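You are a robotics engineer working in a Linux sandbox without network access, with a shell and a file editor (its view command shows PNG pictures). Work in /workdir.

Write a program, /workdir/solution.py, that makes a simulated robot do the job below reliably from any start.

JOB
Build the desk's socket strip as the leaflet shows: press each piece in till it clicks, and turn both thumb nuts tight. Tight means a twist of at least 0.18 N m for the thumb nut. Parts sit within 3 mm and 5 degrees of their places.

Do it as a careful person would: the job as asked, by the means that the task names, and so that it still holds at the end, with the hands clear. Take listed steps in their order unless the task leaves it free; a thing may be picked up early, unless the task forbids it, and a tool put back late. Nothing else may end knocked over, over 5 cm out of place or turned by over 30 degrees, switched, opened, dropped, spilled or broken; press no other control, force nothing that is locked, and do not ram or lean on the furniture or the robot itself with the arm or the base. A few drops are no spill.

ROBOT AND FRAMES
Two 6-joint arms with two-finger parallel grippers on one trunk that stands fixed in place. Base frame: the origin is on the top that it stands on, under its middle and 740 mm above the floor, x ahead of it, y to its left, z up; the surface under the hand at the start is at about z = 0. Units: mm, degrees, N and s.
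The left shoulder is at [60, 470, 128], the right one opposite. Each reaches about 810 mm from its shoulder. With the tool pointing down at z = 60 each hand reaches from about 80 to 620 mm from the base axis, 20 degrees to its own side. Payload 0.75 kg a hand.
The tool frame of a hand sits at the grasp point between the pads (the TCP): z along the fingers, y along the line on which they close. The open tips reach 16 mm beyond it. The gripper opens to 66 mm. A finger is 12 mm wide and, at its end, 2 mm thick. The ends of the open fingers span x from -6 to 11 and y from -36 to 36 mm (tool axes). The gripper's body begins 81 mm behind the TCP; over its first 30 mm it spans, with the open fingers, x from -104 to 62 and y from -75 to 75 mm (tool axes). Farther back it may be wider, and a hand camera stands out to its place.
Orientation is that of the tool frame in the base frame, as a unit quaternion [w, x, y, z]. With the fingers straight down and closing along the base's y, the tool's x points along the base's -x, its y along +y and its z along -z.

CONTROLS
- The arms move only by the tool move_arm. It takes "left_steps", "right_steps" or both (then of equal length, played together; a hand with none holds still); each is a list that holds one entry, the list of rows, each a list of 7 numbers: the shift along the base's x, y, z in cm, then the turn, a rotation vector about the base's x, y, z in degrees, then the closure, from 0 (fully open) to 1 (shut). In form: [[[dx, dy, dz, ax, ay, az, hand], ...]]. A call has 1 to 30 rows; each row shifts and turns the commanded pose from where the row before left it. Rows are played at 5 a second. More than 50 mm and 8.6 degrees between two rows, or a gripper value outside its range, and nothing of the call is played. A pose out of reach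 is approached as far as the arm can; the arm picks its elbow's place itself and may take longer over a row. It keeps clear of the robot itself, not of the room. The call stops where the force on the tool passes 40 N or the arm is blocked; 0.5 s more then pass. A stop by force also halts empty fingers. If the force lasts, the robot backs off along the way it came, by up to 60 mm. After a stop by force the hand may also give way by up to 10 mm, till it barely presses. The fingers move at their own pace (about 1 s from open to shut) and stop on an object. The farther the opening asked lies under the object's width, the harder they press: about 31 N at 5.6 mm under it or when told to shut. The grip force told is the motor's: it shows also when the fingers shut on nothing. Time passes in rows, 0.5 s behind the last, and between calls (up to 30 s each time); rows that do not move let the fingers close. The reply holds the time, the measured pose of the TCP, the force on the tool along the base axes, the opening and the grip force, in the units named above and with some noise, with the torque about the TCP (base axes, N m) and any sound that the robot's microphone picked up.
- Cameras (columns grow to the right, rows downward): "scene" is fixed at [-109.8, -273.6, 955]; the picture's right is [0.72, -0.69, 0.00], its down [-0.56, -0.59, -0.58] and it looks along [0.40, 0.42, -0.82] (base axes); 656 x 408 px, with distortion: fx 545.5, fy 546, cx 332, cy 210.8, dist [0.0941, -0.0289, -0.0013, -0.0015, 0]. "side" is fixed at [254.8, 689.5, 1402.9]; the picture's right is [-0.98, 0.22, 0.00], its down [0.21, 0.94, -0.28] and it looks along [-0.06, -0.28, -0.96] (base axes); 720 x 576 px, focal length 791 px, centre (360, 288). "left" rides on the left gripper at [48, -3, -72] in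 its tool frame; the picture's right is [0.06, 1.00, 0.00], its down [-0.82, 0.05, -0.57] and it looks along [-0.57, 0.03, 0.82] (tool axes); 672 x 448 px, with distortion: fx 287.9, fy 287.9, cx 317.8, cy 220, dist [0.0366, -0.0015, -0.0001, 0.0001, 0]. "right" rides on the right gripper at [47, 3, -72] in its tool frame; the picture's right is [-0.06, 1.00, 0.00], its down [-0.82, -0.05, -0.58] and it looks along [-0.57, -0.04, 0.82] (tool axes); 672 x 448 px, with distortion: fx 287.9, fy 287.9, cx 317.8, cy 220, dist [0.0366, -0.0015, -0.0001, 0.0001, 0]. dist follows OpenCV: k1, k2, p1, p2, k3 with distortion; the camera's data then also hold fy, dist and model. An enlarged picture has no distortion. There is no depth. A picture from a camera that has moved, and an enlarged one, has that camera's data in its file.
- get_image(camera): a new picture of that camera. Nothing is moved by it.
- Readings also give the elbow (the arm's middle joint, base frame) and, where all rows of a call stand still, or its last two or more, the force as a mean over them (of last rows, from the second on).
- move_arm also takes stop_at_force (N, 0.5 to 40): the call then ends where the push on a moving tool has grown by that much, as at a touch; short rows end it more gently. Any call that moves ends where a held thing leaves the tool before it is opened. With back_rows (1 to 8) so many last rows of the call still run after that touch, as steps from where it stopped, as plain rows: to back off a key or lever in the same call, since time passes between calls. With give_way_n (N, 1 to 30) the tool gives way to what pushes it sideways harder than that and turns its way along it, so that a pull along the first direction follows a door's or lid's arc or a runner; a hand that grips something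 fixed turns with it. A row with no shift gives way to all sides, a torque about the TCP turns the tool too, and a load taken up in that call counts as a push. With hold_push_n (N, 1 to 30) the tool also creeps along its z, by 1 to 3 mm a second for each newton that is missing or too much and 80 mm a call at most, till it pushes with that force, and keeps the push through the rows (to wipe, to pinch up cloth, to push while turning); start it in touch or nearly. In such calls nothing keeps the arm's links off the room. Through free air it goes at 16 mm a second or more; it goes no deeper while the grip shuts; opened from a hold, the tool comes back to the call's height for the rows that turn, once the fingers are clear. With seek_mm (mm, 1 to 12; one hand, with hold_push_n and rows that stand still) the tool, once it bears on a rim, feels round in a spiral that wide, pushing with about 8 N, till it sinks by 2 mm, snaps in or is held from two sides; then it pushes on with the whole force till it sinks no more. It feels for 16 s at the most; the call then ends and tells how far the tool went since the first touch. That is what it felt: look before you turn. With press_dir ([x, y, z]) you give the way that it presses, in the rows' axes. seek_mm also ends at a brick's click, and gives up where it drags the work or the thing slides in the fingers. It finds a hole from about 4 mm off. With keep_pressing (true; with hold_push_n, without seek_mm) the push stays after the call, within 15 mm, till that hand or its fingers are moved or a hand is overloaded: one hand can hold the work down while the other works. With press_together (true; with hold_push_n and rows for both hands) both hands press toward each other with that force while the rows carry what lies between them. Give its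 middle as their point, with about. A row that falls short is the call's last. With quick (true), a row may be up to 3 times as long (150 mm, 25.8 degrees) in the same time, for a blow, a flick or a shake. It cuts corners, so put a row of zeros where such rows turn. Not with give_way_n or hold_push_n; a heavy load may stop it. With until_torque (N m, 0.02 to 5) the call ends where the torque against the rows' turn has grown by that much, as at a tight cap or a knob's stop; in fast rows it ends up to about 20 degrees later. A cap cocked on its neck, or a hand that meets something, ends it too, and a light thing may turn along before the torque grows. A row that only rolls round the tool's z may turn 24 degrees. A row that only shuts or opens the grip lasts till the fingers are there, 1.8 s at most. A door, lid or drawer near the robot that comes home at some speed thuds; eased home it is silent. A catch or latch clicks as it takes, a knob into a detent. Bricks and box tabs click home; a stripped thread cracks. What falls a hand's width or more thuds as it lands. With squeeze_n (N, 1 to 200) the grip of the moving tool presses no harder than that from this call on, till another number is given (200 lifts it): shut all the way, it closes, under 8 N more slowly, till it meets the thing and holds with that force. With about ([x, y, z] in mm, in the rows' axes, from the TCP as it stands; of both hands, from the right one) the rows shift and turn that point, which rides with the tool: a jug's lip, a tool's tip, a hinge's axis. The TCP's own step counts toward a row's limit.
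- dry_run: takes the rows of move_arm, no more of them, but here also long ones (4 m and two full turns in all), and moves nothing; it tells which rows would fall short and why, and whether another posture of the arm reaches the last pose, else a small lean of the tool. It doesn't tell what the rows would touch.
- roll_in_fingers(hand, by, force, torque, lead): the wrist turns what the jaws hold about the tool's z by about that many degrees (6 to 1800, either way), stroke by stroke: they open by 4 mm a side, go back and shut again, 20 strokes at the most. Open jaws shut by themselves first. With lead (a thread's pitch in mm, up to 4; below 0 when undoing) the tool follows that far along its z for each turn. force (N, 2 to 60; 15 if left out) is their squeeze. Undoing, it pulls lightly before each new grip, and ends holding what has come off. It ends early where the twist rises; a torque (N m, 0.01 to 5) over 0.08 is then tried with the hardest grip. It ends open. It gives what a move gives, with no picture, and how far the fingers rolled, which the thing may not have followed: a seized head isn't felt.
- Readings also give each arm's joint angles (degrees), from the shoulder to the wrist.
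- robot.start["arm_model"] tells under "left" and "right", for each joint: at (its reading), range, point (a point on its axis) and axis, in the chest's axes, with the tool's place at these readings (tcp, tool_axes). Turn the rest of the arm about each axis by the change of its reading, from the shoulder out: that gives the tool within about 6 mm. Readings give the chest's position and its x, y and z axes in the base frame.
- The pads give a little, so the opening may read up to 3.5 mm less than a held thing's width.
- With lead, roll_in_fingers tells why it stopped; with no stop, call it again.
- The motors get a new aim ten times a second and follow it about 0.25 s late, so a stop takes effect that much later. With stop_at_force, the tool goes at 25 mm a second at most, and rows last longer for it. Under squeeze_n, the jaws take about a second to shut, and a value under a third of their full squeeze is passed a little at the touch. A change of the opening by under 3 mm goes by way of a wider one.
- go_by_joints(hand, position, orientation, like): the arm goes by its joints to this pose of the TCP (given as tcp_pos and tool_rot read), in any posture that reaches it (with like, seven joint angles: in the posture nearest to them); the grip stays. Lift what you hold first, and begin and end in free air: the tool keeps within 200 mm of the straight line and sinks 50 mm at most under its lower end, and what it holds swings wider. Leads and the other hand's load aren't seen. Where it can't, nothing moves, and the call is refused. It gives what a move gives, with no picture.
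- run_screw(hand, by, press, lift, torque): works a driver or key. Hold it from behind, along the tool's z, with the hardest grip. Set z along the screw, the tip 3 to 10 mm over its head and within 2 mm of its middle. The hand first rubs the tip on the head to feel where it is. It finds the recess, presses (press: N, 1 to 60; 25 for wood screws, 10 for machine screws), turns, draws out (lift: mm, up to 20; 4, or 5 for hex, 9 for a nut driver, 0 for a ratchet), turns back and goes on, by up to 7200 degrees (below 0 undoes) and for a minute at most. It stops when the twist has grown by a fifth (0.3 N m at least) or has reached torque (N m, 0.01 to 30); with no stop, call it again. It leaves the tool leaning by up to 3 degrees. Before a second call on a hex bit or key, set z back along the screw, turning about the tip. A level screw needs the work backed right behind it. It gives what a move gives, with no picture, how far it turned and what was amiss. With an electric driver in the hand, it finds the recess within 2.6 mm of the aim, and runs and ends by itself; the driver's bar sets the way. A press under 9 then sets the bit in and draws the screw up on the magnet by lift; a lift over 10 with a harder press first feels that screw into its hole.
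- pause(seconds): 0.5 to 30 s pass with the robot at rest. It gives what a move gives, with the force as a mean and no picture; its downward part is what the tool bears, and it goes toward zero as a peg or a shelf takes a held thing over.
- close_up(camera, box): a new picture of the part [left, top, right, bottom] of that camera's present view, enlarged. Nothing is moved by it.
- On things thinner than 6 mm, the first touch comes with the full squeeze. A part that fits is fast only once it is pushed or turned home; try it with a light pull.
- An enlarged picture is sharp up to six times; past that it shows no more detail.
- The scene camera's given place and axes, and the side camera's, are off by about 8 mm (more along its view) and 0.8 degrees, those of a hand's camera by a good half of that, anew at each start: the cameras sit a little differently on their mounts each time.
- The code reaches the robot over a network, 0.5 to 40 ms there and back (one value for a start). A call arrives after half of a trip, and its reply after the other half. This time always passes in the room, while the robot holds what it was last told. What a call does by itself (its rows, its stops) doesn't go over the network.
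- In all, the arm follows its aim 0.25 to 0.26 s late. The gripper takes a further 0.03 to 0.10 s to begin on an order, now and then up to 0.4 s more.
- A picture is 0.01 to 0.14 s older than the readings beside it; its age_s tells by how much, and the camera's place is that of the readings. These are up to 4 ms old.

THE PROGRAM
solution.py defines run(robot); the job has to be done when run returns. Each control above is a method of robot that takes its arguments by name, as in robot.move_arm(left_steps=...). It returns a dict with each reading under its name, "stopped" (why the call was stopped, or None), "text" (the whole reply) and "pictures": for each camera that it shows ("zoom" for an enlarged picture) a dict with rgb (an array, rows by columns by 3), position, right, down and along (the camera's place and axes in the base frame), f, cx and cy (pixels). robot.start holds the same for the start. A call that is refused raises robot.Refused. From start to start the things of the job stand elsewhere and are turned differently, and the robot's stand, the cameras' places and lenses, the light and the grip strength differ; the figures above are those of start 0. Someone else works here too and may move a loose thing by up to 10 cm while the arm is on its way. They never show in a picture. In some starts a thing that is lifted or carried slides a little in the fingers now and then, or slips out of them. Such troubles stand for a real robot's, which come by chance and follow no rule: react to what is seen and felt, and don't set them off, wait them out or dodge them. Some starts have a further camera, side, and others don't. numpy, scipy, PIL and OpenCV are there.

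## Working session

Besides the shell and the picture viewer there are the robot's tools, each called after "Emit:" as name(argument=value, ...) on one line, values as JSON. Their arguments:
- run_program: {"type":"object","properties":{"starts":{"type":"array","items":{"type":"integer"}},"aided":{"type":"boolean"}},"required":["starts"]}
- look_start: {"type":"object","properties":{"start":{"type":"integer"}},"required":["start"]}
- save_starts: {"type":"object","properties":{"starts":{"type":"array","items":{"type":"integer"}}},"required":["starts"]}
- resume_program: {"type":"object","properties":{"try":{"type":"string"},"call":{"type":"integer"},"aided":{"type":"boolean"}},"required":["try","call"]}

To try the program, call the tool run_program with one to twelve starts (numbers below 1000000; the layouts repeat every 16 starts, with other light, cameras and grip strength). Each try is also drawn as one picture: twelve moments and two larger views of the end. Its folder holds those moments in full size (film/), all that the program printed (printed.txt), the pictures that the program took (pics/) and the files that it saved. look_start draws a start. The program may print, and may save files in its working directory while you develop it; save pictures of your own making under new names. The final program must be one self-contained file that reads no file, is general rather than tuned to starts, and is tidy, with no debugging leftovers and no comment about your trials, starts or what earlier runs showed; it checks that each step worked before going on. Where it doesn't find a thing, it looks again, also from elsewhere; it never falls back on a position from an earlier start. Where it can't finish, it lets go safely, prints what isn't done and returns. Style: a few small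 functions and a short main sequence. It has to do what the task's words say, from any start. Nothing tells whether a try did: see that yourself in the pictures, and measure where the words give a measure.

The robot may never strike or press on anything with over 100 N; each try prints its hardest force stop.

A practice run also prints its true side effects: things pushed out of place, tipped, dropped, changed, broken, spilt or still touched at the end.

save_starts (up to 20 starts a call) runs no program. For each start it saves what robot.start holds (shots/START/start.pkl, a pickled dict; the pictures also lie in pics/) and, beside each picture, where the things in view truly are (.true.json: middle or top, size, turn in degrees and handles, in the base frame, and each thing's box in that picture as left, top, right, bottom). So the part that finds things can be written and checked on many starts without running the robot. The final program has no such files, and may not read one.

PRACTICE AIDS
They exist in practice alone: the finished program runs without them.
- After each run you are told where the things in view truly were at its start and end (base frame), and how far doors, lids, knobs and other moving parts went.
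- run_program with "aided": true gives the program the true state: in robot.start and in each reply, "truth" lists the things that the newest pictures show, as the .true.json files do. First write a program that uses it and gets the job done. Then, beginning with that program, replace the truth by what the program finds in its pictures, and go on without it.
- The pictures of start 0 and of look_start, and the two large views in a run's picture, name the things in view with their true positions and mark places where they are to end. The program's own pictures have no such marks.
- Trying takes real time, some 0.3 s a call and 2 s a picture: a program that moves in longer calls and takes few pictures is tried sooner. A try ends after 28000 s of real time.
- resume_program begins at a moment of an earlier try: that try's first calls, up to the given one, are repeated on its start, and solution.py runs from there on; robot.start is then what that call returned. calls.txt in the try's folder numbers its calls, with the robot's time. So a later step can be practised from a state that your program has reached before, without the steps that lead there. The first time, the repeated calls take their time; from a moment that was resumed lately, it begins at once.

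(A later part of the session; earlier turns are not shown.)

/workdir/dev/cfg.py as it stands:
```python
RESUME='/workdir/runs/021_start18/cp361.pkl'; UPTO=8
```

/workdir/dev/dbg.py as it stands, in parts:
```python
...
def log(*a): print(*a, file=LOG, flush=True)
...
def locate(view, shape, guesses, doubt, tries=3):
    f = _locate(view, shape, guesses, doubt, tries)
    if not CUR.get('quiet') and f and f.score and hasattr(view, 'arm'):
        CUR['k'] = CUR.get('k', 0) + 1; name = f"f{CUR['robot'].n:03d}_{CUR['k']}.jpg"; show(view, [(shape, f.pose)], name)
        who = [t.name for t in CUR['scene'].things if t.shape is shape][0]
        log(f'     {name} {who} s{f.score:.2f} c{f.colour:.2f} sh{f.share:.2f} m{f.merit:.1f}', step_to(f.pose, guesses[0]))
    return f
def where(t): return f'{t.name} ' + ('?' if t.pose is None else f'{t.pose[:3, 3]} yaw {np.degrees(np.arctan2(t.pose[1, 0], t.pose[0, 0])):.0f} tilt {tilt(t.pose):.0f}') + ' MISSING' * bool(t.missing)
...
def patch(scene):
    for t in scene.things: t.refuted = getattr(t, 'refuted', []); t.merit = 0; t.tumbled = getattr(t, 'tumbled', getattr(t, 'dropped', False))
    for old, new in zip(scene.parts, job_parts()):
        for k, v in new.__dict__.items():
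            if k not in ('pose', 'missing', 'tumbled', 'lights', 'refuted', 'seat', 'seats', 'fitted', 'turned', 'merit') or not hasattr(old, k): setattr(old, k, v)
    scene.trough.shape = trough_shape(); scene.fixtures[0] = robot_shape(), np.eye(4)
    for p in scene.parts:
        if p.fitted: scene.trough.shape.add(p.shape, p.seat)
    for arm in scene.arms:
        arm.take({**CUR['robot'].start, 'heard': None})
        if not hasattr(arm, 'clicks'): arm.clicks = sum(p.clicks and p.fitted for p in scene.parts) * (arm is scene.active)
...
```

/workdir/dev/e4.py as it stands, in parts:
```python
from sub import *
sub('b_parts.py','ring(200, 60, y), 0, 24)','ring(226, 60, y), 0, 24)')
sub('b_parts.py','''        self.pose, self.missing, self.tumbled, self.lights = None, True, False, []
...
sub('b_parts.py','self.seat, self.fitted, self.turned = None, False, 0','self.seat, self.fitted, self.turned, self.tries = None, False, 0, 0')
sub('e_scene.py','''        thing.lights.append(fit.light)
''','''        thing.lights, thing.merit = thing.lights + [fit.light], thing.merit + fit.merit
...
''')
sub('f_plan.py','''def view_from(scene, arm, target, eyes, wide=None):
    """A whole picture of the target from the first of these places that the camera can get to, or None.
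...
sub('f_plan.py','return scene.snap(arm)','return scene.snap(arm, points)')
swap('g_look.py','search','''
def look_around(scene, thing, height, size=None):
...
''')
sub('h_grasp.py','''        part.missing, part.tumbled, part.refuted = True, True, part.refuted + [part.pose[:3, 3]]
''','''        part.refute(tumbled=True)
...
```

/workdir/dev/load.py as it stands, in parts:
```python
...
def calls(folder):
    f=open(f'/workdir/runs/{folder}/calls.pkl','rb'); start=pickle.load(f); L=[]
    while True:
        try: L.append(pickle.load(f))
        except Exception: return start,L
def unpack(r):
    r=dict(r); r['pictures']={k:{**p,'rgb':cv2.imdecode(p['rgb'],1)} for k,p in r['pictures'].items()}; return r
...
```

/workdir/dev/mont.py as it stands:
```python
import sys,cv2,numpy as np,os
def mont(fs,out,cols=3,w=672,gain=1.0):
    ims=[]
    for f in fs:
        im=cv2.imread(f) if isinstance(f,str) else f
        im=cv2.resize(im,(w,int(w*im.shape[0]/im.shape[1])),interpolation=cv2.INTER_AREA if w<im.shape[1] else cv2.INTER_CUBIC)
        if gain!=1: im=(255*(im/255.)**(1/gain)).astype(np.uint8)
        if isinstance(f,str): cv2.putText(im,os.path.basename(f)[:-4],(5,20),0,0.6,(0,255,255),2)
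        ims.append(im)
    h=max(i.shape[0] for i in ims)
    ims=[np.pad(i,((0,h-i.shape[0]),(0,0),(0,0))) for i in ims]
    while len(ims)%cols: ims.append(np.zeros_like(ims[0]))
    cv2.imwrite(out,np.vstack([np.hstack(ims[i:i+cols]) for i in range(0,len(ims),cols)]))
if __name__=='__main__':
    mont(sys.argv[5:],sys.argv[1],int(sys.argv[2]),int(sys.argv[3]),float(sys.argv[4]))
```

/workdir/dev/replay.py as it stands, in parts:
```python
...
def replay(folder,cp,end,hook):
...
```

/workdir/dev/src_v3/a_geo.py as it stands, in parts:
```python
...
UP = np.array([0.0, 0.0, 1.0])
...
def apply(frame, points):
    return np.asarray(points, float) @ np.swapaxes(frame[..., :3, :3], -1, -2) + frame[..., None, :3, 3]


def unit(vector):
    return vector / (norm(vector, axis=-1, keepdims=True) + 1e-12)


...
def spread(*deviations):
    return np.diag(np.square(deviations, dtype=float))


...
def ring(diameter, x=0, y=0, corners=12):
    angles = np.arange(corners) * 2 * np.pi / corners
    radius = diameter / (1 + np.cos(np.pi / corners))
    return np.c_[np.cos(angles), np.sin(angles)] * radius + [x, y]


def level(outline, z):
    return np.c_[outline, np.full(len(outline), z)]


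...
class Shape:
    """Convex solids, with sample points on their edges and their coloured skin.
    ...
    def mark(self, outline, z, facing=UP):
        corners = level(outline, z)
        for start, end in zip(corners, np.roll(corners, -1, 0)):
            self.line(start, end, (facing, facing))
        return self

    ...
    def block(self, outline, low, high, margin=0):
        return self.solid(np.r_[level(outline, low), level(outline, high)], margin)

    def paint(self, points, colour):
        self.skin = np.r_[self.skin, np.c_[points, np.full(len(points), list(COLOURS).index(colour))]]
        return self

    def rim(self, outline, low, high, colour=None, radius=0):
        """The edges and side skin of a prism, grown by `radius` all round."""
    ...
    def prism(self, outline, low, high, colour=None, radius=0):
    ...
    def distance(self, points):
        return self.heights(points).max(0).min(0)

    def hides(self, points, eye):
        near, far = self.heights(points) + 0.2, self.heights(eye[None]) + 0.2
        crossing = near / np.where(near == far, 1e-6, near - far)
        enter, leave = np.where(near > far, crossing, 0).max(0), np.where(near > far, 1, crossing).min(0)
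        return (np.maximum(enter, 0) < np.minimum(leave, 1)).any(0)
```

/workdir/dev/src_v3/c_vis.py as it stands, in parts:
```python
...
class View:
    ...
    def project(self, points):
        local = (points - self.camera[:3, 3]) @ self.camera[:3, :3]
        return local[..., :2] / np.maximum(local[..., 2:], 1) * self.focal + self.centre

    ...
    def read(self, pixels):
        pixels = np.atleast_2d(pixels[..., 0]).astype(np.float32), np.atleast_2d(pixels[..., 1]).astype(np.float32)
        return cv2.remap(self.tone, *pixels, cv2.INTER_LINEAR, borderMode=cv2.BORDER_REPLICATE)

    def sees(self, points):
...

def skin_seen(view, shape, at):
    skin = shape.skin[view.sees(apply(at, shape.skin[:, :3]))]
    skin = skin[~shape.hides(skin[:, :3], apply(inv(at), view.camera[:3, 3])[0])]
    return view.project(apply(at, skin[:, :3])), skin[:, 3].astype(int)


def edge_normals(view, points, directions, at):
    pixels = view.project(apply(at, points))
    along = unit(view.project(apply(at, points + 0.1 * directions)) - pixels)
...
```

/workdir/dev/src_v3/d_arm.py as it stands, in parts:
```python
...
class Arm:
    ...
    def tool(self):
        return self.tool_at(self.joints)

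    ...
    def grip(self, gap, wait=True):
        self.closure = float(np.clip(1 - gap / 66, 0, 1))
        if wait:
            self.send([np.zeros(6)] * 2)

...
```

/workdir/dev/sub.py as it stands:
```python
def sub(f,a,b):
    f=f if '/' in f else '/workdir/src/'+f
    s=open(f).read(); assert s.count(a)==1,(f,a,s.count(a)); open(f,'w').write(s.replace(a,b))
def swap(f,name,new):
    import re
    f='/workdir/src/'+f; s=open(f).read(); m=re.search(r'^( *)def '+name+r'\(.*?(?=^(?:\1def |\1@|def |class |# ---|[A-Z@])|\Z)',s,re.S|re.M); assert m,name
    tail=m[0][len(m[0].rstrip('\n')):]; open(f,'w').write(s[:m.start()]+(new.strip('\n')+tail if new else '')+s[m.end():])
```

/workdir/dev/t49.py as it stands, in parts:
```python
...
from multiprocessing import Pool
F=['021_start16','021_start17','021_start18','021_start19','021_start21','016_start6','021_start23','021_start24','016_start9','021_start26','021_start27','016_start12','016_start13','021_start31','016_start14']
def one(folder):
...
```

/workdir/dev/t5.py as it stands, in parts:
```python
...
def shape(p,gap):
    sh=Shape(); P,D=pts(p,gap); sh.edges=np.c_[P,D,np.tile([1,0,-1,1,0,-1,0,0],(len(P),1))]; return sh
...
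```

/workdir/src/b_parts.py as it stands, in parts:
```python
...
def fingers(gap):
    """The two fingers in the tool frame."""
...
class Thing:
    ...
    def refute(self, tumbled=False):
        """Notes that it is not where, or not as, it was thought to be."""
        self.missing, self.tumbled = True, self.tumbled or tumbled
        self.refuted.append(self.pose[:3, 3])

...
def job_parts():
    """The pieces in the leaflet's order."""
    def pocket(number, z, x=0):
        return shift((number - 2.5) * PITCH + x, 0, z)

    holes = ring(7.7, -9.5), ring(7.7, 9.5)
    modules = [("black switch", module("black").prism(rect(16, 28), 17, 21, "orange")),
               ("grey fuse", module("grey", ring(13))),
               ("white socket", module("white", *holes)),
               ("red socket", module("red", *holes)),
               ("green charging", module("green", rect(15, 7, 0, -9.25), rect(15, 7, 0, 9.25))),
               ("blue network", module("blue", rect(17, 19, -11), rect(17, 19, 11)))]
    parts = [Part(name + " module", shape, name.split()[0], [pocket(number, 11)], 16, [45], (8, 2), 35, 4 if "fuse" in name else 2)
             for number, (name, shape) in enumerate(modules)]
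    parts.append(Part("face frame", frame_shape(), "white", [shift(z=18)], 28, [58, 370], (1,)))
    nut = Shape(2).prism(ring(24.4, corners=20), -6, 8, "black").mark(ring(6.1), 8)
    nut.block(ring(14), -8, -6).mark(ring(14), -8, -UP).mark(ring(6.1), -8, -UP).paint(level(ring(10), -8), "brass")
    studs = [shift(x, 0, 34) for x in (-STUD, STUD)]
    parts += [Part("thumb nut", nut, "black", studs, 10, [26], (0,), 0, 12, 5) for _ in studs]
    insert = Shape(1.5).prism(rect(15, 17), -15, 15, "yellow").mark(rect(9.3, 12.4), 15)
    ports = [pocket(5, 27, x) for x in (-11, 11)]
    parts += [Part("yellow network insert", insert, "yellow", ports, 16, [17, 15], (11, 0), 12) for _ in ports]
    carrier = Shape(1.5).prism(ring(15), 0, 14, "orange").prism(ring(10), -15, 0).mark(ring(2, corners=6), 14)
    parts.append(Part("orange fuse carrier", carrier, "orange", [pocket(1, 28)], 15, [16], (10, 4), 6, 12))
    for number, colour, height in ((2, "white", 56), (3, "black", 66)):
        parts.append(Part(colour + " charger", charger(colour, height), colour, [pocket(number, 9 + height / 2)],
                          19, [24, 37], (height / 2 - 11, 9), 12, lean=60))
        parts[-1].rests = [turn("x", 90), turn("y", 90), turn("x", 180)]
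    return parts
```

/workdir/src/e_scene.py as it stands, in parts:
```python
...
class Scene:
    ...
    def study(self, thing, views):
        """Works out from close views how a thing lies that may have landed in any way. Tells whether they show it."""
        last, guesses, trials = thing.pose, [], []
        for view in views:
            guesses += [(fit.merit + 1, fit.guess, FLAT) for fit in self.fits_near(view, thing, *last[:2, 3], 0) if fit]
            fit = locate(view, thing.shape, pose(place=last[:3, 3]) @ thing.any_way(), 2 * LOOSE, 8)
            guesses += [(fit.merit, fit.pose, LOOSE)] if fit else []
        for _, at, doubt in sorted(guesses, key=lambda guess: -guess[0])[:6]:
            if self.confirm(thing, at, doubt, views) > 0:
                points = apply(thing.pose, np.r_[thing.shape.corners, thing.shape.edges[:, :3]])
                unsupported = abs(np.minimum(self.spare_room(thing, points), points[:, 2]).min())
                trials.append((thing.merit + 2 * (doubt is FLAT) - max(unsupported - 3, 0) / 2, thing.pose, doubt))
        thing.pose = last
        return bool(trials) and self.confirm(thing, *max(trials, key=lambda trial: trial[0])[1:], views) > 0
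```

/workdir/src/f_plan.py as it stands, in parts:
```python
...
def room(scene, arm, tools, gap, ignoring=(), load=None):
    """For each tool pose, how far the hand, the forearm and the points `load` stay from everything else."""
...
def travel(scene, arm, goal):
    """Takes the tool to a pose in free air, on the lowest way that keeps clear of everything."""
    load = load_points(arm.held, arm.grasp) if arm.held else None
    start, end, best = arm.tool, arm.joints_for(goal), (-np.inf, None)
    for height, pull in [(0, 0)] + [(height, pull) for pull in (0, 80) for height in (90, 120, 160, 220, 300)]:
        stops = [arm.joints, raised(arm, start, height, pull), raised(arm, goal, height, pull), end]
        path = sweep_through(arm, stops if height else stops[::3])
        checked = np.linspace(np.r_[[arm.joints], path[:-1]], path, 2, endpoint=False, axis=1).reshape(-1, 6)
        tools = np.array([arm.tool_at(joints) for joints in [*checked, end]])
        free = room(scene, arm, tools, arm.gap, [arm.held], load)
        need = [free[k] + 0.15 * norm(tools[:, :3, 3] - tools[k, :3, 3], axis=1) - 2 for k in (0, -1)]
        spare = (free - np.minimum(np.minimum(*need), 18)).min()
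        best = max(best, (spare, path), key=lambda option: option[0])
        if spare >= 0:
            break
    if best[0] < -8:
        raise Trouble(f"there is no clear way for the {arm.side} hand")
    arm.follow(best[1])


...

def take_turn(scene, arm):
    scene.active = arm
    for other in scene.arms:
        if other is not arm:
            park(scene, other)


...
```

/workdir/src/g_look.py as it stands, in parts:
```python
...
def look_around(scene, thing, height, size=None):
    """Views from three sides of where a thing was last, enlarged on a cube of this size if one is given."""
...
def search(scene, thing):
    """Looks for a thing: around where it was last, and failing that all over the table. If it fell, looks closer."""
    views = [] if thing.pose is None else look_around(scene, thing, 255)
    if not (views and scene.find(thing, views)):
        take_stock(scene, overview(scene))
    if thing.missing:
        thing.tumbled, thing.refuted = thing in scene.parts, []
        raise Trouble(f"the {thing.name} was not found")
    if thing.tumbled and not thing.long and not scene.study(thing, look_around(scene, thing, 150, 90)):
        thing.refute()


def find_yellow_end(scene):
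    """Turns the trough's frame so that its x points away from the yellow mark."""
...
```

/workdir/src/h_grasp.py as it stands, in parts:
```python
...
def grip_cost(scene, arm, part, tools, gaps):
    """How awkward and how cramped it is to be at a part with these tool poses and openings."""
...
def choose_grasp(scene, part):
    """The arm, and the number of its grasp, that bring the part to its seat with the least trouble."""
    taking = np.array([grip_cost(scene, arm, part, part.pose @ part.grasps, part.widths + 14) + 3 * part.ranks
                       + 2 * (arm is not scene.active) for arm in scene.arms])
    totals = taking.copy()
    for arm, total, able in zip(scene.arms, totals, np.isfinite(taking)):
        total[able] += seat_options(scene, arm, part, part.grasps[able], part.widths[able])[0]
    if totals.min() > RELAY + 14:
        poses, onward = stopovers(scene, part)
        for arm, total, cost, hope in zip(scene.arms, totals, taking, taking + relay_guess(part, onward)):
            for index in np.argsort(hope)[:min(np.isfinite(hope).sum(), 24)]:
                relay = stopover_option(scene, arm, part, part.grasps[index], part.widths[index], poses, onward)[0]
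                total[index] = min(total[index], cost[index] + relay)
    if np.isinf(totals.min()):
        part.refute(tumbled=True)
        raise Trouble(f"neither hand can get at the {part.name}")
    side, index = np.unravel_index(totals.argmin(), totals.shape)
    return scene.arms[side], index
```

```bash
cd /workdir && grep -v "^     f" runs/023_start18/log.txt | cut -c1-150 | sed -n 6,50p; ls runs/023_start18/s*.jpg | head -3; R=runs/023_start18; python3 dev/mont.py v/a.png 3 480 1.0 $(ls $R/s*.jpg | head -6) $(grep -A12 "^ fetch" $R/log.txt | grep -o "f[0-9_]*.jpg thumb" | cut -d' ' -f1 | head -6 | sed "s|^|$R/|")
```

```text
   -> ('sits', 'thumb nut', inf, array([-0.3,  0.8,  7.2,  0.3, -0.6,  0.3]))
!! #379 Trouble('the fingers did not close on the thumb nut')
 recover #379 t=588.2 left
== cp382 cpu=3 thumb nut
 search #382 t=591.8 thumb nut [325.9  78.1  55.4] yaw -23 tilt 1 MISSING
  find thumb nut [325.9  78.1  55.4] yaw -23 tilt 1 MISSING
  find thumb nut [286.4 630.5  12.3] yaw -63 tilt 90
  study False thumb nut [318.9 632.8  47.1] yaw 27 tilt 114 0
== cp422 cpu=43 thumb nut
 search #422 t=719.2 thumb nut [318.9 632.8  47.1] yaw 27 tilt 114 MISSING
  find thumb nut [300.9 452.   38.8] yaw -83 tilt 138
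  study False thumb nut [274.5 425.3  10.5] yaw 98 tilt 86 0
== cp435 cpu=64 thumb nut
 search #435 t=774.8 thumb nut [274.5 425.3  10.5] yaw 98 tilt 86 MISSING
  find thumb nut [300.2 377.8  50.1] yaw -19 tilt 68
  study False thumb nut [300.2 377.8  50.1] yaw -19 tilt 68 0
== cp449 cpu=87 thumb nut
 search #449 t=837.1 thumb nut [300.2 377.8  50.1] yaw -19 tilt 68 MISSING
  find thumb nut [349.5 167.5  12.3] yaw 95 tilt 90
  study False thumb nut [347.3 178.   24.9] yaw -167 tilt 132 1.4
== cp463 cpu=113 thumb nut
 search #463 t=894.9 thumb nut [347.3 178.   24.9] yaw -167 tilt 132 MISSING
  find thumb nut [321.1  96.3  59.4] yaw -80 tilt 91
  study True thumb nut [321.4  92.6  51.2] yaw -56 tilt 88 9.5
== cp476 cpu=141 thumb nut
 fetch #476 t=958.4 thumb nut [321.4  92.6  51.2] yaw -56 tilt 88
   -> [('left', 'width', np.float64(16.0), 'gap', 15.7, 'lean', 2)]
== cp485 cpu=151 thumb nut
 recover #486 t=988.5 left
== cp488 cpu=152 thumb nut
 recover #489 t=991.8 left
== cp490 cpu=152 thumb nut
 recover #491 t=993.3 left
== cp492 cpu=153 thumb nut
 put_back #492 t=994.8 left
  #495 {'hold_push_n': 3} t: 1001.1 | mean force: [0.49, -1.04, 4.14] | finger_gap: 15.7
== cp498 cpu=153 thumb nut
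 search #498 t=1006.4 thumb nut [320.6  93.3  49.3] yaw -54 tilt 88 MISSING
  find thumb nut [320.6  93.3  49.3] yaw -54 tilt 88 MISSING
  find thumb nut [320.8  93.2  48.7] yaw 174 tilt 94
  study True thumb nut [321.2  92.1  54.7] yaw 78 tilt 87 7.7
== cp536 cpu=202 thumb nut
 fetch #536 t=1124.4 thumb nut [321.2  92.1  54.7] yaw 78 tilt 87
!! #544 Trouble('the fingers did not close on the thumb nut')
 recover #544 t=1156.5 left
runs/023_start18/s422_0.jpg
runs/023_start18/s422_1.jpg
runs/023_start18/s422_2.jpg
```

View /workdir/v/a.png

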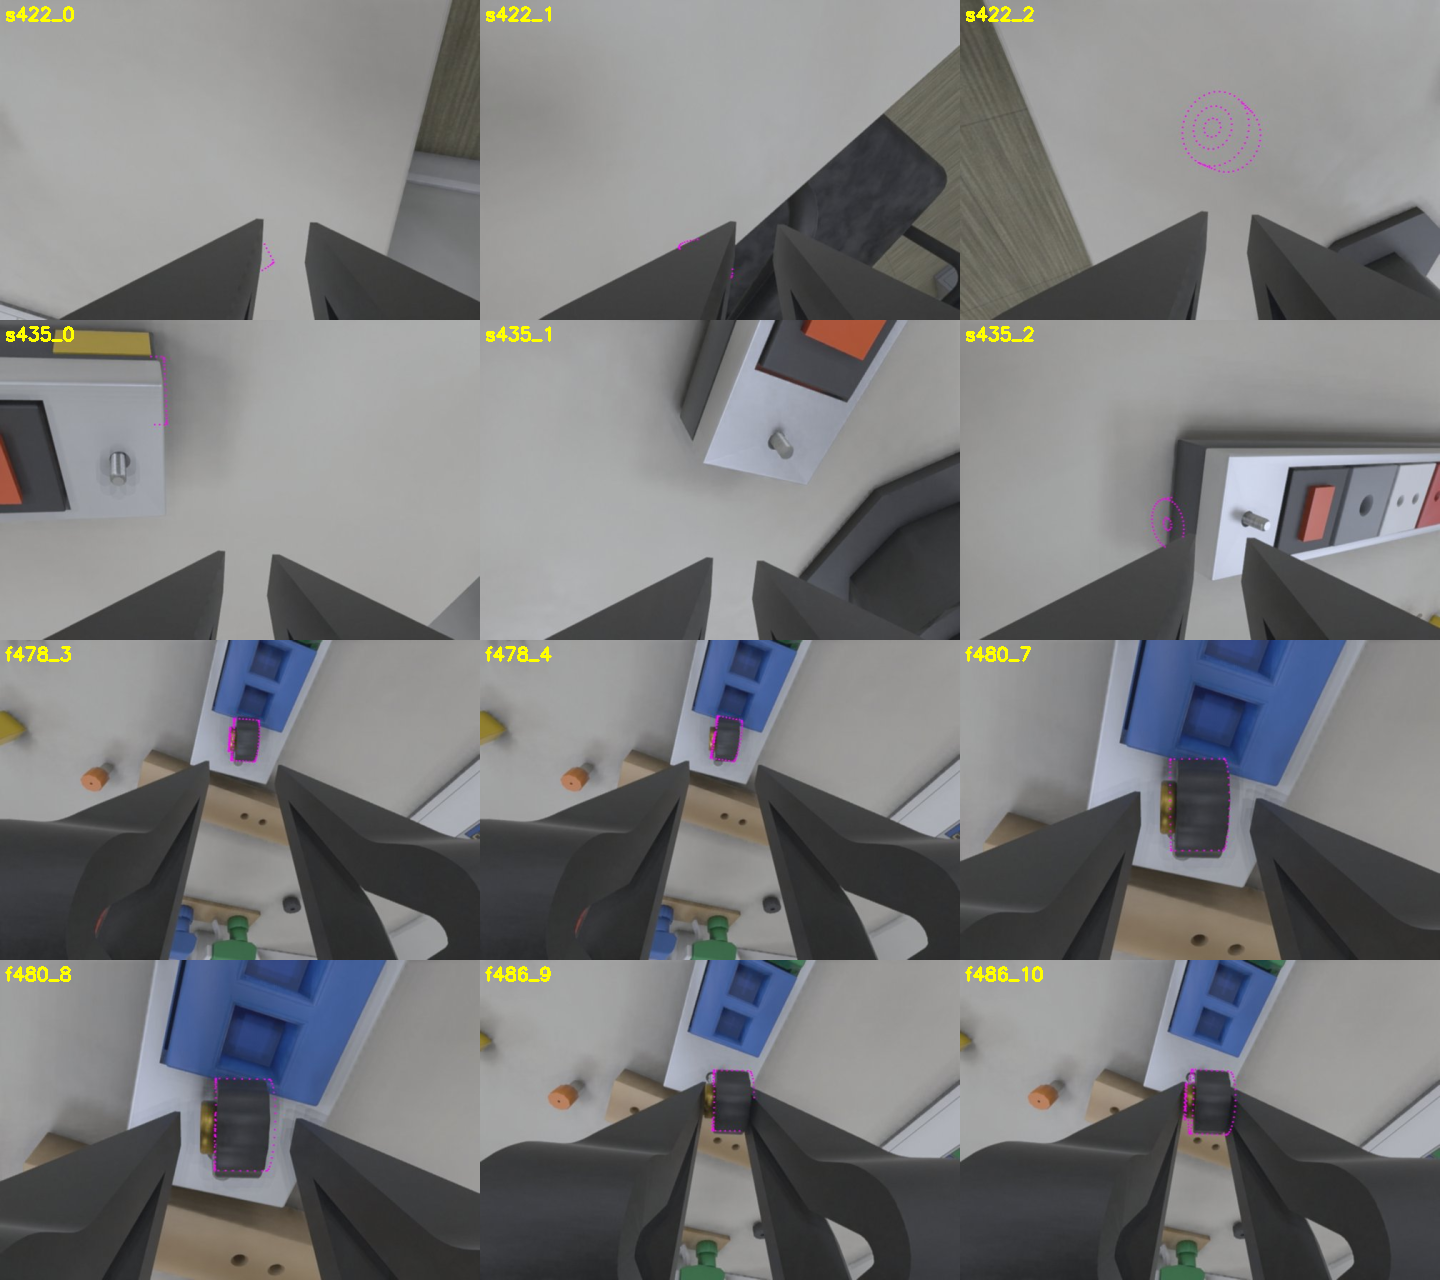

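```bash
cd /workdir && sed -n '/cp476/,$p' runs/023_start18/log.txt | grep -v -E "trough s|block s|recover|^== " | cut -c1-140 | head -60
```

```text
 fetch #476 t=958.4 thumb nut [321.4  92.6  51.2] yaw -56 tilt 88
     f478_3.jpg thumb nut s0.72 c0.58 sh0.94 m2.9 [2.  0.2 0.6 0.1 0.1 0.1]
     f478_4.jpg thumb nut s0.66 c0.45 sh0.93 m1.1 [ 4.2  1.9  1.2 -0.9 -2.3 -5.2]
     f480_7.jpg thumb nut s0.65 c0.51 sh1.00 m1.4 [ 0.5  1.  -0.7 -0.1 -0.1  3.4]
     f480_8.jpg thumb nut s0.60 c0.40 sh1.00 m0.7 [ 3.4  2.3 -0.4  0.3  0.4  2.1]
   -> [('left', 'width', np.float64(16.0), 'gap', 15.7, 'lean', 2)]
     f486_9.jpg thumb nut s0.51 c0.46 sh0.89 m-0.7 [ 1.6  1.5  4.2 -3.9 -1.9  1.9]
     f486_10.jpg thumb nut s0.51 c0.43 sh1.00 m-0.4 [-0.4  2.5  8.5 57.3 26.3  0.1]
     f489_11.jpg thumb nut s0.47 c0.51 sh0.91 m-0.5 [ 1.3  1.4  3.   5.1  3.1 -0.7]
     f489_12.jpg thumb nut s0.44 c0.48 sh1.00 m-0.7 [-0.9  3.   8.4 58.3 26.9  1. ]
     f491_13.jpg thumb nut s0.48 c0.51 sh0.90 m-0.6 [ 1.3  1.4  3.6 -5.1 -1.8  1.8]
     f491_14.jpg thumb nut s0.42 c0.38 sh1.00 m-1.4 [-2.8  6.3 13.3  5.5  4.3 -0. ]
 put_back #492 t=994.8 left
  #495 {'hold_push_n': 3} t: 1001.1 | mean force: [0.49, -1.04, 4.14] | finger_gap: 15.7
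 search #498 t=1006.4 thumb nut [320.6  93.3  49.3] yaw -54 tilt 88 MISSING
  find thumb nut [320.6  93.3  49.3] yaw -54 tilt 88 MISSING
  find thumb nut [320.8  93.2  48.7] yaw 174 tilt 94
  study True thumb nut [321.2  92.1  54.7] yaw 78 tilt 87 7.7
 fetch #536 t=1124.4 thumb nut [321.2  92.1  54.7] yaw 78 tilt 87
     f538_15.jpg thumb nut s0.67 c0.73 sh0.95 m2.3 [-0.9  2.2 -3.1  0.1  0.7 -0.6]
     f538_16.jpg thumb nut s0.56 c0.55 sh0.95 m0.8 [ 0.8  2.9 -3.1 -0.1  0.9 -0.4]
     f540_19.jpg thumb nut s0.61 c0.73 sh0.94 m2.0 [-0.7  0.2 -1.5 -0.6  0.1 -0.8]
     f540_20.jpg thumb nut s0.49 c0.56 sh0.96 m0.4 [ 1.2  1.  -1.4  0.1  0.3 -0.5]
!! #544 Trouble('the fingers did not close on the thumb nut')
 fetch #547 t=1161.0 thumb nut [320.2  93.   52. ] yaw 82 tilt 88
     f550_21.jpg thumb nut s0.57 c0.93 sh0.88 m2.4 [ 1.1 -0.  -0.4  0.1 -0.6  1.2]
     f550_22.jpg thumb nut s0.40 c0.68 sh0.90 m0.1 [ 2.3  0.4 -0.7  0.1 -0.5  0.3]
     f552_25.jpg thumb nut s0.67 c0.94 sh1.00 m3.2 [ 0.8  0.8  0.7 -0.1  0.  -0.7]
     f552_26.jpg thumb nut s0.55 c0.68 sh1.00 m1.4 [ 2.6  1.5  0.8  0.1  0.2 -0.9]
!! #555 Trouble('the fingers did not close on the thumb nut')
 fetch #558 t=1194.4 thumb nut [320.4  93.3  51.9] yaw 79 tilt 87
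     f560_27.jpg thumb nut s0.62 c0.92 sh0.90 m2.6 [-1.1 -0.8 -1.3  0.1 -0.2  0.2]
     f560_28.jpg thumb nut s0.45 c0.67 sh0.94 m0.3 [ 0.4 -0.3 -1.5 -0.  -0.1 -0.1]
     f562_31.jpg thumb nut s0.61 c0.95 sh1.00 m2.9 [ 0.5  1.1  0.6  0.3  0.2 -3.4]
     f562_32.jpg thumb nut s0.51 c0.70 sh1.00 m1.2 [ 2.3  1.7  0.7 -0.   0.  -2.6]
!! #565 Trouble('the fingers did not close on the thumb nut')
 fetch #568 t=1219.5 thumb nut [320.5  94.1  51.7] yaw 77 tilt 87
   -> []
 search #568 t=1219.5 thumb nut [320.5  94.1  51.7] yaw 77 tilt 87 MISSING
  find thumb nut [320.3  93.   50.4] yaw -134 tilt 99
  study True thumb nut [320.8  95.   56. ] yaw -113 tilt 98 4.6
 fetch #580 t=1263.2 thumb nut [320.8  95.   56. ] yaw -113 tilt 98
     f582_33.jpg thumb nut s0.66 c0.85 sh1.00 m3.2 [ 0.6  1.3 -0.1  0.  -0.1  4.5]
     f582_34.jpg thumb nut s0.66 c0.65 sh1.00 m2.7 [ 0.8  1.4  0.9  0.  -0.   5.1]
     f584_37.jpg thumb nut s0.45 c0.78 sh1.00 m0.9 [-0.3 -0.7 -1.3  1.  -0.1  7.4]
     f584_38.jpg thumb nut s0.59 c0.54 sh1.00 m0.6 [-0.  -0.5 -4.3  0.8 -0.3  3.2]
   -> []
 fetch #585 t=1292.2 thumb nut [322.7  94.7  51.5] yaw -104 tilt 83
     f587_39.jpg thumb nut s0.59 c0.49 sh1.00 m0.5 [ 1.2  1.2  2.9  0.1 -2.1 -1.1]
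     f587_40.jpg thumb nut s0.48 c0.74 sh1.00 m1.0 [0.8 0.8 2.2 0.1 0.  2.6]
   -> []
 fetch #587 t=1306.0 thumb nut [323.7  95.2  53.5] yaw -100 tilt 97
     f589_43.jpg thumb nut s0.55 c0.82 sh0.94 m1.8 [-2.9 -1.9 -1.4 -0.9  0.9 -0.3]
     f589_44.jpg thumb nut s0.55 c0.60 sh0.98 m1.0 [-0.6 -1.7 -0.7  2.   3.  -5.7]
     f591_47.jpg thumb nut s0.50 c0.82 sh0.93 m1.4 [-0.8 -0.  -0.5  1.3  0.7 -3.6]
     f591_48.jpg thumb nut s0.48 c0.59 sh0.94 m0.4 [ 1.1  0.6 -0.9  0.3  0.1 -3.5]
!! #599 Trouble('the fingers did not close on the thumb nut')
 fetch #602 t=1338.7 thumb nut [322.1  94.7  52.4] yaw -111 tilt 98
   -> []
 search #602 t=1338.7 thumb nut [322.1  94.7  52.4] yaw -111 tilt 98 MISSING
```

```bash
cd /workdir/dev && python3 - <<'E'
from load import *
s,L=calls('023_start18'); ims=[]
for n in (480,486,540,552,584,591):
    r=unpack(L[n-362][2]); p=r['pictures']['zoom']; im=p['rgb'][:,:,::-1]; print(n,p['f'],im.shape)
    if n==486: im=cv2.resize(im[110:222,300:468],None,fx=4,fy=4,interpolation=cv2.INTER_CUBIC)
    ims.append(cv2.resize(im,(600,400)))
for n in (544,555,565,599): print(n,L[n-362][2]['left_finger_gap'])
cv2.imwrite('/workdir/v/a.png',np.vstack([np.hstack(ims[:3]),np.hstack(ims[3:])]))
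E
```

```text
480 493.5 (448, 672, 3)
486 293.9 (448, 672, 3)
540 601.8 (448, 672, 3)
552 413.2 (448, 672, 3)
584 573.2 (448, 672, 3)
591 603.4 (448, 672, 3)
544 30.5
555 29.7
565 29.9
599 29.0
```

View /workdir/v/a.png

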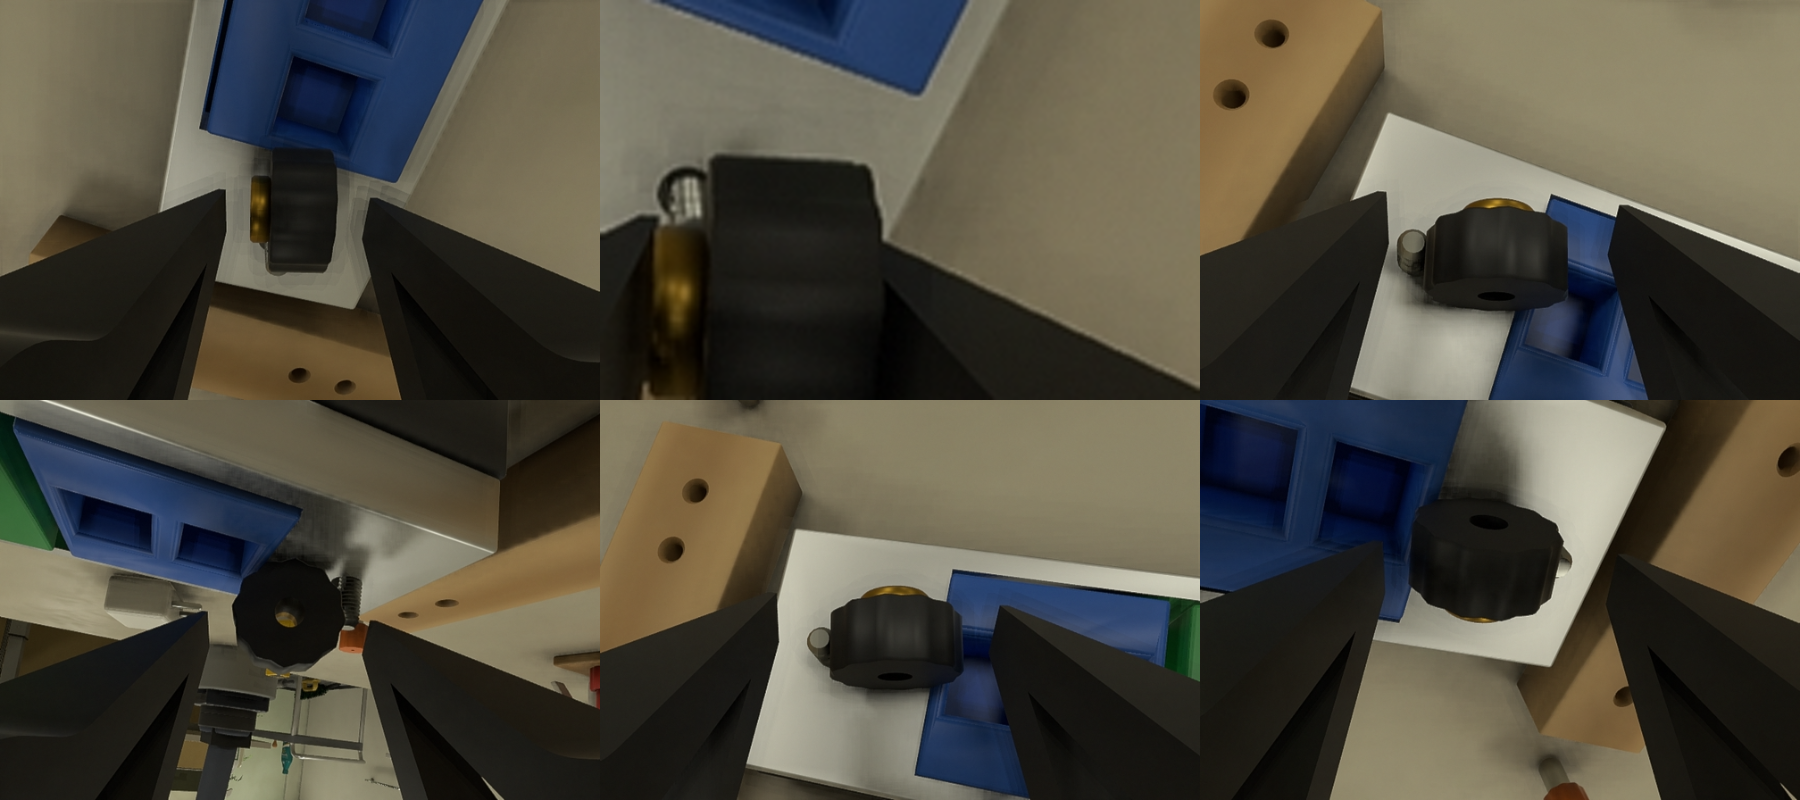

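```bash
cd /workdir/dev && cat replay.py cpl.py
```

```text
# replays a recorded try from a checkpoint through that try's own program; hook(G,name,view,shape,guesses,doubt,fit,n) sees each locate
import sys,os,pickle; sys.path.insert(0,'/workdir/dev'); from load import calls,unpack
def replay(folder,cp,end,hook):
    os.makedirs('/tmp/w',exist_ok=True); os.chdir('/tmp/w'); G={}
    exec(compile(open(f'/workdir/runs/{folder}/solution.py').read(),'solution.py','exec'),G)
    first=int(G['RESUME'].split('cp')[-1][:-4]) if G['RESUME'] else 0
    G['RESUME']=f'/workdir/runs/{folder}/cp{cp}.pkl'; G['checkpoint']=lambda s:None; G['show']=lambda *a:None; G['print']=lambda *a,**k:None
    class R:
        class Refused(Exception): pass
        def __init__(s): s.start,s.L=calls(folder); s.n=cp
        def __getattr__(s,name):
            def c(**kw):
                if s.n>=end or s.n-first>=len(s.L): raise SystemExit
                assert s.L[s.n-first][0]==name,(s.n,name); s.n+=1
                return unpack(s.L[s.n-1-first][2])
            return c
    r=R(); inner=G['locate']
    def locate(view,shape,guesses,doubt,tries=3):
        f=inner(view,shape,guesses,doubt,tries)
        who=[t.name for t in G['CUR']['scene'].things if t.shape is shape]
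        if who: hook(G,who[0],view,shape,guesses,doubt,f,r.n)
        return f
    G['locate']=locate
    try: G['run'](r)
    except SystemExit: pass
    return G
# loads a checkpoint into the current source
from load import *
import load
def restore(folder,cp):
    G=load.__dict__; src=open('/workdir/dev/dbg.py').read()
    a=src.index('def object_of'); b=src.index('def checkpoint'); c=src.index('def patch'); d=src.index('_run, _Scene')
    G['CUR']={'robot':None}; exec(src[a:b]+src[c:d],G)
    sc=G['object_of'](pickle.load(open(f'/workdir/runs/{folder}/cp{cp}.pkl','rb')),{}); G['patch'](sc); sc.fixtures[0]=(robot_shape(),np.eye(4)); return sc
```

```bash
cd /workdir/dev && sed -i "s/arm.take({\*\*CUR\['robot'\].start, 'heard': None})/if CUR['robot']: arm.take({**CUR['robot'].start, 'heard': None})/" dbg.py && cat > t53.py <<'E'
from replay import *
import numpy as np,types
S=[]
def hook(G,who,view,shape,guesses,doubt,f,n):
    if who=='thumb nut' and f and f.score>0.44 and len(guesses)<9 and not (S and S[-1][0]==(tag,n)):
        S.append(((tag,n),dict(camera=view.camera,focal=view.focal,centre=view.centre,size=view.size,tone=view.tone,gap=view.gap,tool=view.tool),f.pose,doubt,f.score))
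import re
for tag,a,b in (('023_start18',476,492),('023_start18',536,568),('023_start18',580,592)):
    replay(tag,a,b,hook)
for tag in ('021_start18','021_start17','021_start27','021_start21'):
    L=[int(m) for m in re.findall(r'== cp(\d+) cpu=\d+ thumb nut',open(f'/workdir/runs/{tag}/log.txt').read())]
    replay(tag,L[0],L[-1],hook) if 0 else None
    for a,b in zip(L,L[1:]+[L[-1]+140]):
        try: replay(tag,a,b,hook)
        except AssertionError as e: print('diverged',tag,a,e)
print(len(S)); pickle.dump(S,open('/tmp/nuts.pkl','wb'))
E
time python3 t53.py 2>&1 | tail; cat > t54.py <<'E'
from load import *
S=pickle.load(open('/tmp/nuts.pkl','rb'))
def nut(d,low,hub,top=8,hole=6.1,hubd=14):
    s=Shape(2).prism(ring(d,corners=20),low,top,'black').mark(ring(hole),top)
    if hub: s.prism(ring(hubd),-8,low,'brass').mark(ring(hole),-8,-UP)
    else: s.block(ring(14),-8,low).mark(ring(14),-8,-UP).mark(ring(6.1),-8,-UP).paint(level(ring(10),-8),'brass')
    return s
def nut2(d,low,hubd=14):
    s=Shape(2).prism(ring(d,corners=20),low,8,'black').mark(ring(6.1),8)
    s.block(ring(hubd),-8,low).rim(ring(hubd),-8,low).mark(ring(6.1),-8,-UP); return s
V=[]
for key,d,at,doubt,s in S:
    v=object.__new__(View); v.__dict__.update(d); v.blockers=[(fingers(v.gap),v.tool)]; V.append((key[0][:3]=='023',v,at,doubt))
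for name,sh in [('old',nut(24.4,-6,0))]+[((d,low),nut(d,low,1)) for d in (24.4,25,25.6) for low in (-5,-4,-3)]+[('plain',nut2(25,-4)),('plain15',nut2(25,-4,15)),('plain13',nut2(25,-4,13))]:
    R=np.array([(side,f.score,f.colour,f.shaded) for side,v,at,doubt in V for f in [locate(v,sh,[at],doubt+spread(.5,.5,.5,1,1,1))]])
    print(name,'side',R[R[:,0]==1,1:].mean(0),R[R[:,0]==1,1].min().round(2),'top',R[R[:,0]==0,1:].mean(0),R[R[:,0]==0,1:].min(0))
E
python3 t54.py
```

```text
106
old side [0.6  0.74 0.79] 0.43 top [0.68 0.98 0.99] [0.51 0.92 0.95]
(24.4, -5) side [0.65 0.68 0.72] 0.52 top [0.7  0.98 0.99] [0.49 0.92 0.95]
(24.4, -4) side [0.73 0.69 0.74] 0.53 top [0.71 0.98 0.99] [0.49 0.9  0.94]
(24.4, -3) side [0.63 0.67 0.71] 0.44 top [0.71 0.98 0.99] [0.51 0.91 0.95]
(25, -5) side [0.65 0.67 0.72] 0.48 top [0.69 0.98 0.99] [0.46 0.9  0.94]
(25, -4) side [0.76 0.68 0.73] 0.58 top [0.7  0.98 0.99] [0.48 0.91 0.95]
(25, -3) side [0.62 0.68 0.72] 0.43 top [0.7  0.98 0.99] [0.51 0.92 0.95]
(25.6, -5) side [0.64 0.67 0.72] 0.42 top [0.67 0.98 0.99] [0.47 0.92 0.95]
(25.6, -4) side [0.74 0.67 0.72] 0.43 top [0.68 0.98 0.99] [0.49 0.92 0.95]
(25.6, -3) side [0.62 0.67 0.72] 0.4 top [0.68 0.98 0.99] [0.46 0.92 0.95]
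plain side [0.75 0.71 0.74] 0.58 top [0.7  0.98 0.99] [0.48 0.91 0.95]
plain15 side [0.7  0.71 0.75] 0.36 top [0.7  0.98 0.99] [0.48 0.91 0.95]
plain13 side [0.77 0.7  0.74] 0.58 top [0.7  0.98 0.99] [0.48 0.91 0.95]
real	5m9.098s
user	5m1.188s
sys	0m7.314s
```

```bash
cd /workdir/dev && cat > e5.py <<'E'
from sub import *
sub('b_parts.py','''    nut = Shape(2).prism(ring(24.4, corners=20), -6, 8, "black").mark(ring(6.1), 8)
    nut.block(ring(14), -8, -6).mark(ring(14), -8, -UP).mark(ring(6.1), -8, -UP).paint(level(ring(10), -8), "brass")
''','''    nut = Shape(2).prism(ring(24.8, corners=20), -4, 8, "black").prism(ring(13.5), -8, -4).mark(ring(6.1), 8)
    nut.mark(ring(6.1), -8, -UP).paint(level(ring(10), -8), "brass")
''')
swap('c_vis.py','skin_seen','''
def skin_seen(view, shape, at):
    """The pixels and colours of the skin that faces the camera."""
    eye, points = apply(inv(at), view.camera[:3, 3])[0], shape.skin[:, :3]
    seen = view.sees(apply(at, points)) & (shape.distance(points) - shape.distance(points + unit(points - eye)) > 0.2)
    seen[seen] = ~shape.hides(points[seen], eye)
    return view.project(apply(at, points[seen])), shape.skin[seen, 3].astype(int)
''')
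sub('f_plan.py','''            take_turn(scene, arm)
            travel(scene, arm, tools[cost.argmin()])''','''            take_turn(scene, arm)
            if not arm.held and arm.gap < 60:
                arm.grip(66 if room(scene, arm, arm.tool[None], 66) > 5 else arm.gap, wait=False)
            travel(scene, arm, tools[cost.argmin()])''')
sub('g_look.py','''    views = [] if thing.pose is None else look_around(scene, thing, 255)
''','''    last = thing.pose
    views = [] if last is None else look_around(scene, thing, 255)
''')
sub('g_look.py','''        thing.refute()
''','''        thing.refute()
        thing.refute()
        thing.pose = last
''')
sub('e_scene.py','''        thing.pose = last
        return bool(trials) and''','''        thing.pose = last
        return bool(trials) and''')
sub('h_grasp.py','''    totals = taking.copy()
''','''    for arm, cost, able in zip(scene.arms, taking, np.isfinite(taking)):
        cost[able] += np.where(grip_cost(scene, arm, part, part.pose @ part.grasps[able], part.widths[able]) < np.inf, 0, np.inf)
    totals = taking.copy()
''')
E
python3 e5.py; sed -i 's/^for name,sh in .*/for name,sh in [("new",job_parts()[7].shape)]:/' t54.py; python3 t54.py; cat t14.py
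```

```text
new side [0.77 0.92 0.94] 0.6 top [0.7 1.  1. ] [0.48 0.96 0.97]
from load import *
for folder in sys.argv[1:]:
    if 'start' not in folder: folder='009_start'+folder
    sc,V=survey_views(folder); tr=truth(int(folder.split('start')[1])%16); t0=time.process_time()
    take_stock(sc,V)
    print(folder,f'{time.process_time()-t0:.0f}s',sc.block.pose is not None and sc.block.pose[:2,3].round(),' '.join(f"{t.name.split()[0][:3]}{t.name.split()[-1][:1]}:"+('MISSING' if versus(t,tr) is None else f'{norm(versus(t,tr)[:3]):.0f}'+(f'/{versus(t,tr)[3]:.0f}' if abs((versus(t,tr)[3]+45)%90-45)>3 else '')) for t in sc.things[1:]),flush=True)
```

```bash
cd /workdir/dev && cat > e6.py <<'E'
from sub import *
sub('f_plan.py','''            if not arm.held and arm.gap < 60:
                arm.grip(66 if room(scene, arm, arm.tool[None], 66) > 5 else arm.gap, wait=False)
''','''            if not arm.held and room(scene, arm, arm.tool[None], 66) > 3:
                arm.grip(66, wait=False)
''')
sub('f_plan.py','free = room(scene, arm, tools, arm.gap, [arm.held], load)','free = room(scene, arm, tools, max(arm.gap, 66 * (1 - arm.closure)), [arm.held], load)')
sub('g_look.py','''        thing.refute()
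        thing.refute()
''','''        thing.refute()
''')
sub('h_grasp.py','''    for arm, cost, able in zip(scene.arms, taking, np.isfinite(taking)):
        cost[able] += np.where(grip_cost(scene, arm, part, part.pose @ part.grasps[able], part.widths[able]) < np.inf, 0, np.inf)
''','')
sub('h_grasp.py','''    taking = np.array([grip_cost(scene, arm, part, part.pose @ part.grasps, part.widths + 14) + 3 * part.ranks
                       + 2 * (arm is not scene.active) for arm in scene.arms])
''','''    taking = np.max([[grip_cost(scene, arm, part, part.pose @ part.grasps, part.widths + opening) + 3 * part.ranks
                      + 2 * (arm is not scene.active) for arm in scene.arms] for opening in (14, 2)], axis=0)
''')
E
python3 e6.py; (python3 t14.py 021_start16 021_start18 021_start19 021_start21 021_start23 016_start6 016_start9 > /tmp/a.txt & python3 t14.py 021_start24 021_start26 021_start27 016_start12 016_start13 016_start4 016_start14 > /tmp/b.txt 2>&1; wait); cat /tmp/a.txt /tmp/b.txt | tail -20
```

```text
021_start19 43s [310. -78.] trot:8 blam:11 grem:10 whim:11 redm:10 grem:12 blum:11 facf:8 thun:4 thun:10 yeli:6/-7 yeli:8/4 orac:8 whic:MISSING blac:3
021_start21 41s [ 358. -134.] trot:2 blam:3 grem:2 whim:5 redm:5 grem:5 blum:8 facf:6 thun:8 thun:9 yeli:6/-4 yeli:11 orac:8 whic:5 blac:18
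021_start23 50s [360. -29.] trot:5 blam:5 grem:7 whim:2 redm:7 grem:6 blum:6 facf:7 thun:6 thun:7 yeli:3/4 yeli:3 orac:5 whic:10/28 blac:3
016_start6 50s [ 357. -130.] trot:6 blam:5 grem:6 whim:6 redm:7 grem:9 blum:7 facf:10 thun:7 thun:6 yeli:8 yeli:7 orac:7 whic:27/64 blac:9
016_start9 46s [ 368. -133.] trot:2 blam:MISSING grem:295 whim:3 redm:5 grem:6 blum:4 facf:2 thun:2 thun:4 yeli:4 yeli:4/-4 orac:5 whic:6 blac:5/-39
021_start24 51s [ 365. -135.] trot:4 blam:4 grem:2 whim:5 redm:4 grem:3 blum:3 facf:4 thun:7 thun:3 yeli:4/-11 yeli:5 orac:12 whic:7 blac:13
021_start26 42s [ 369. -134.] trot:4 blam:5 grem:5 whim:7 redm:5 grem:6 blum:2 facf:2 thun:5 thun:8 yeli:6 yeli:8 orac:5 whic:14 blac:15
021_start27 38s [348. -95.] trot:3 blam:8 grem:7 whim:2 redm:5 grem:9 blum:7 facf:6 thun:3 thun:51 yeli:49/6 yeli:MISSING orac:51 whic:19 blac:4
016_start12 43s [ 367. -127.] trot:4 blam:8 grem:6 whim:7 redm:8 grem:9 blum:8 facf:5 thun:4 thun:4 yeli:5 yeli:6 orac:5 whic:5 blac:8
016_start13 40s [ 365. -141.] trot:9 blam:10 grem:14 whim:9 redm:10 grem:14 blum:13 facf:8 thun:8 thun:7 yeli:14/-4 yeli:8 orac:7 whic:17 blac:15
Traceback (most recent call last):
  File "/workdir/dev/t14.py", line 4, in <module>
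    sc,V=survey_views(folder); tr=truth(int(folder.split('start')[1])%16); t0=time.process_time()
         ~~~~~~~~~~~~^^^^^^^^
  File "/workdir/dev/load.py", line 33, in survey_views
    rb=Shown(); rb.start,L=calls(folder); sc=Scene(rb); V=[]; n=0
                           ~~~~~^^^^^^^^
  File "/workdir/dev/load.py", line 23, in calls
    f=open(f'/workdir/runs/{folder}/calls.pkl','rb'); start=pickle.load(f); L=[]
FileNotFoundError: [Errno 2] No such file or directory: '/workdir/runs/016_start4/calls.pkl'
```

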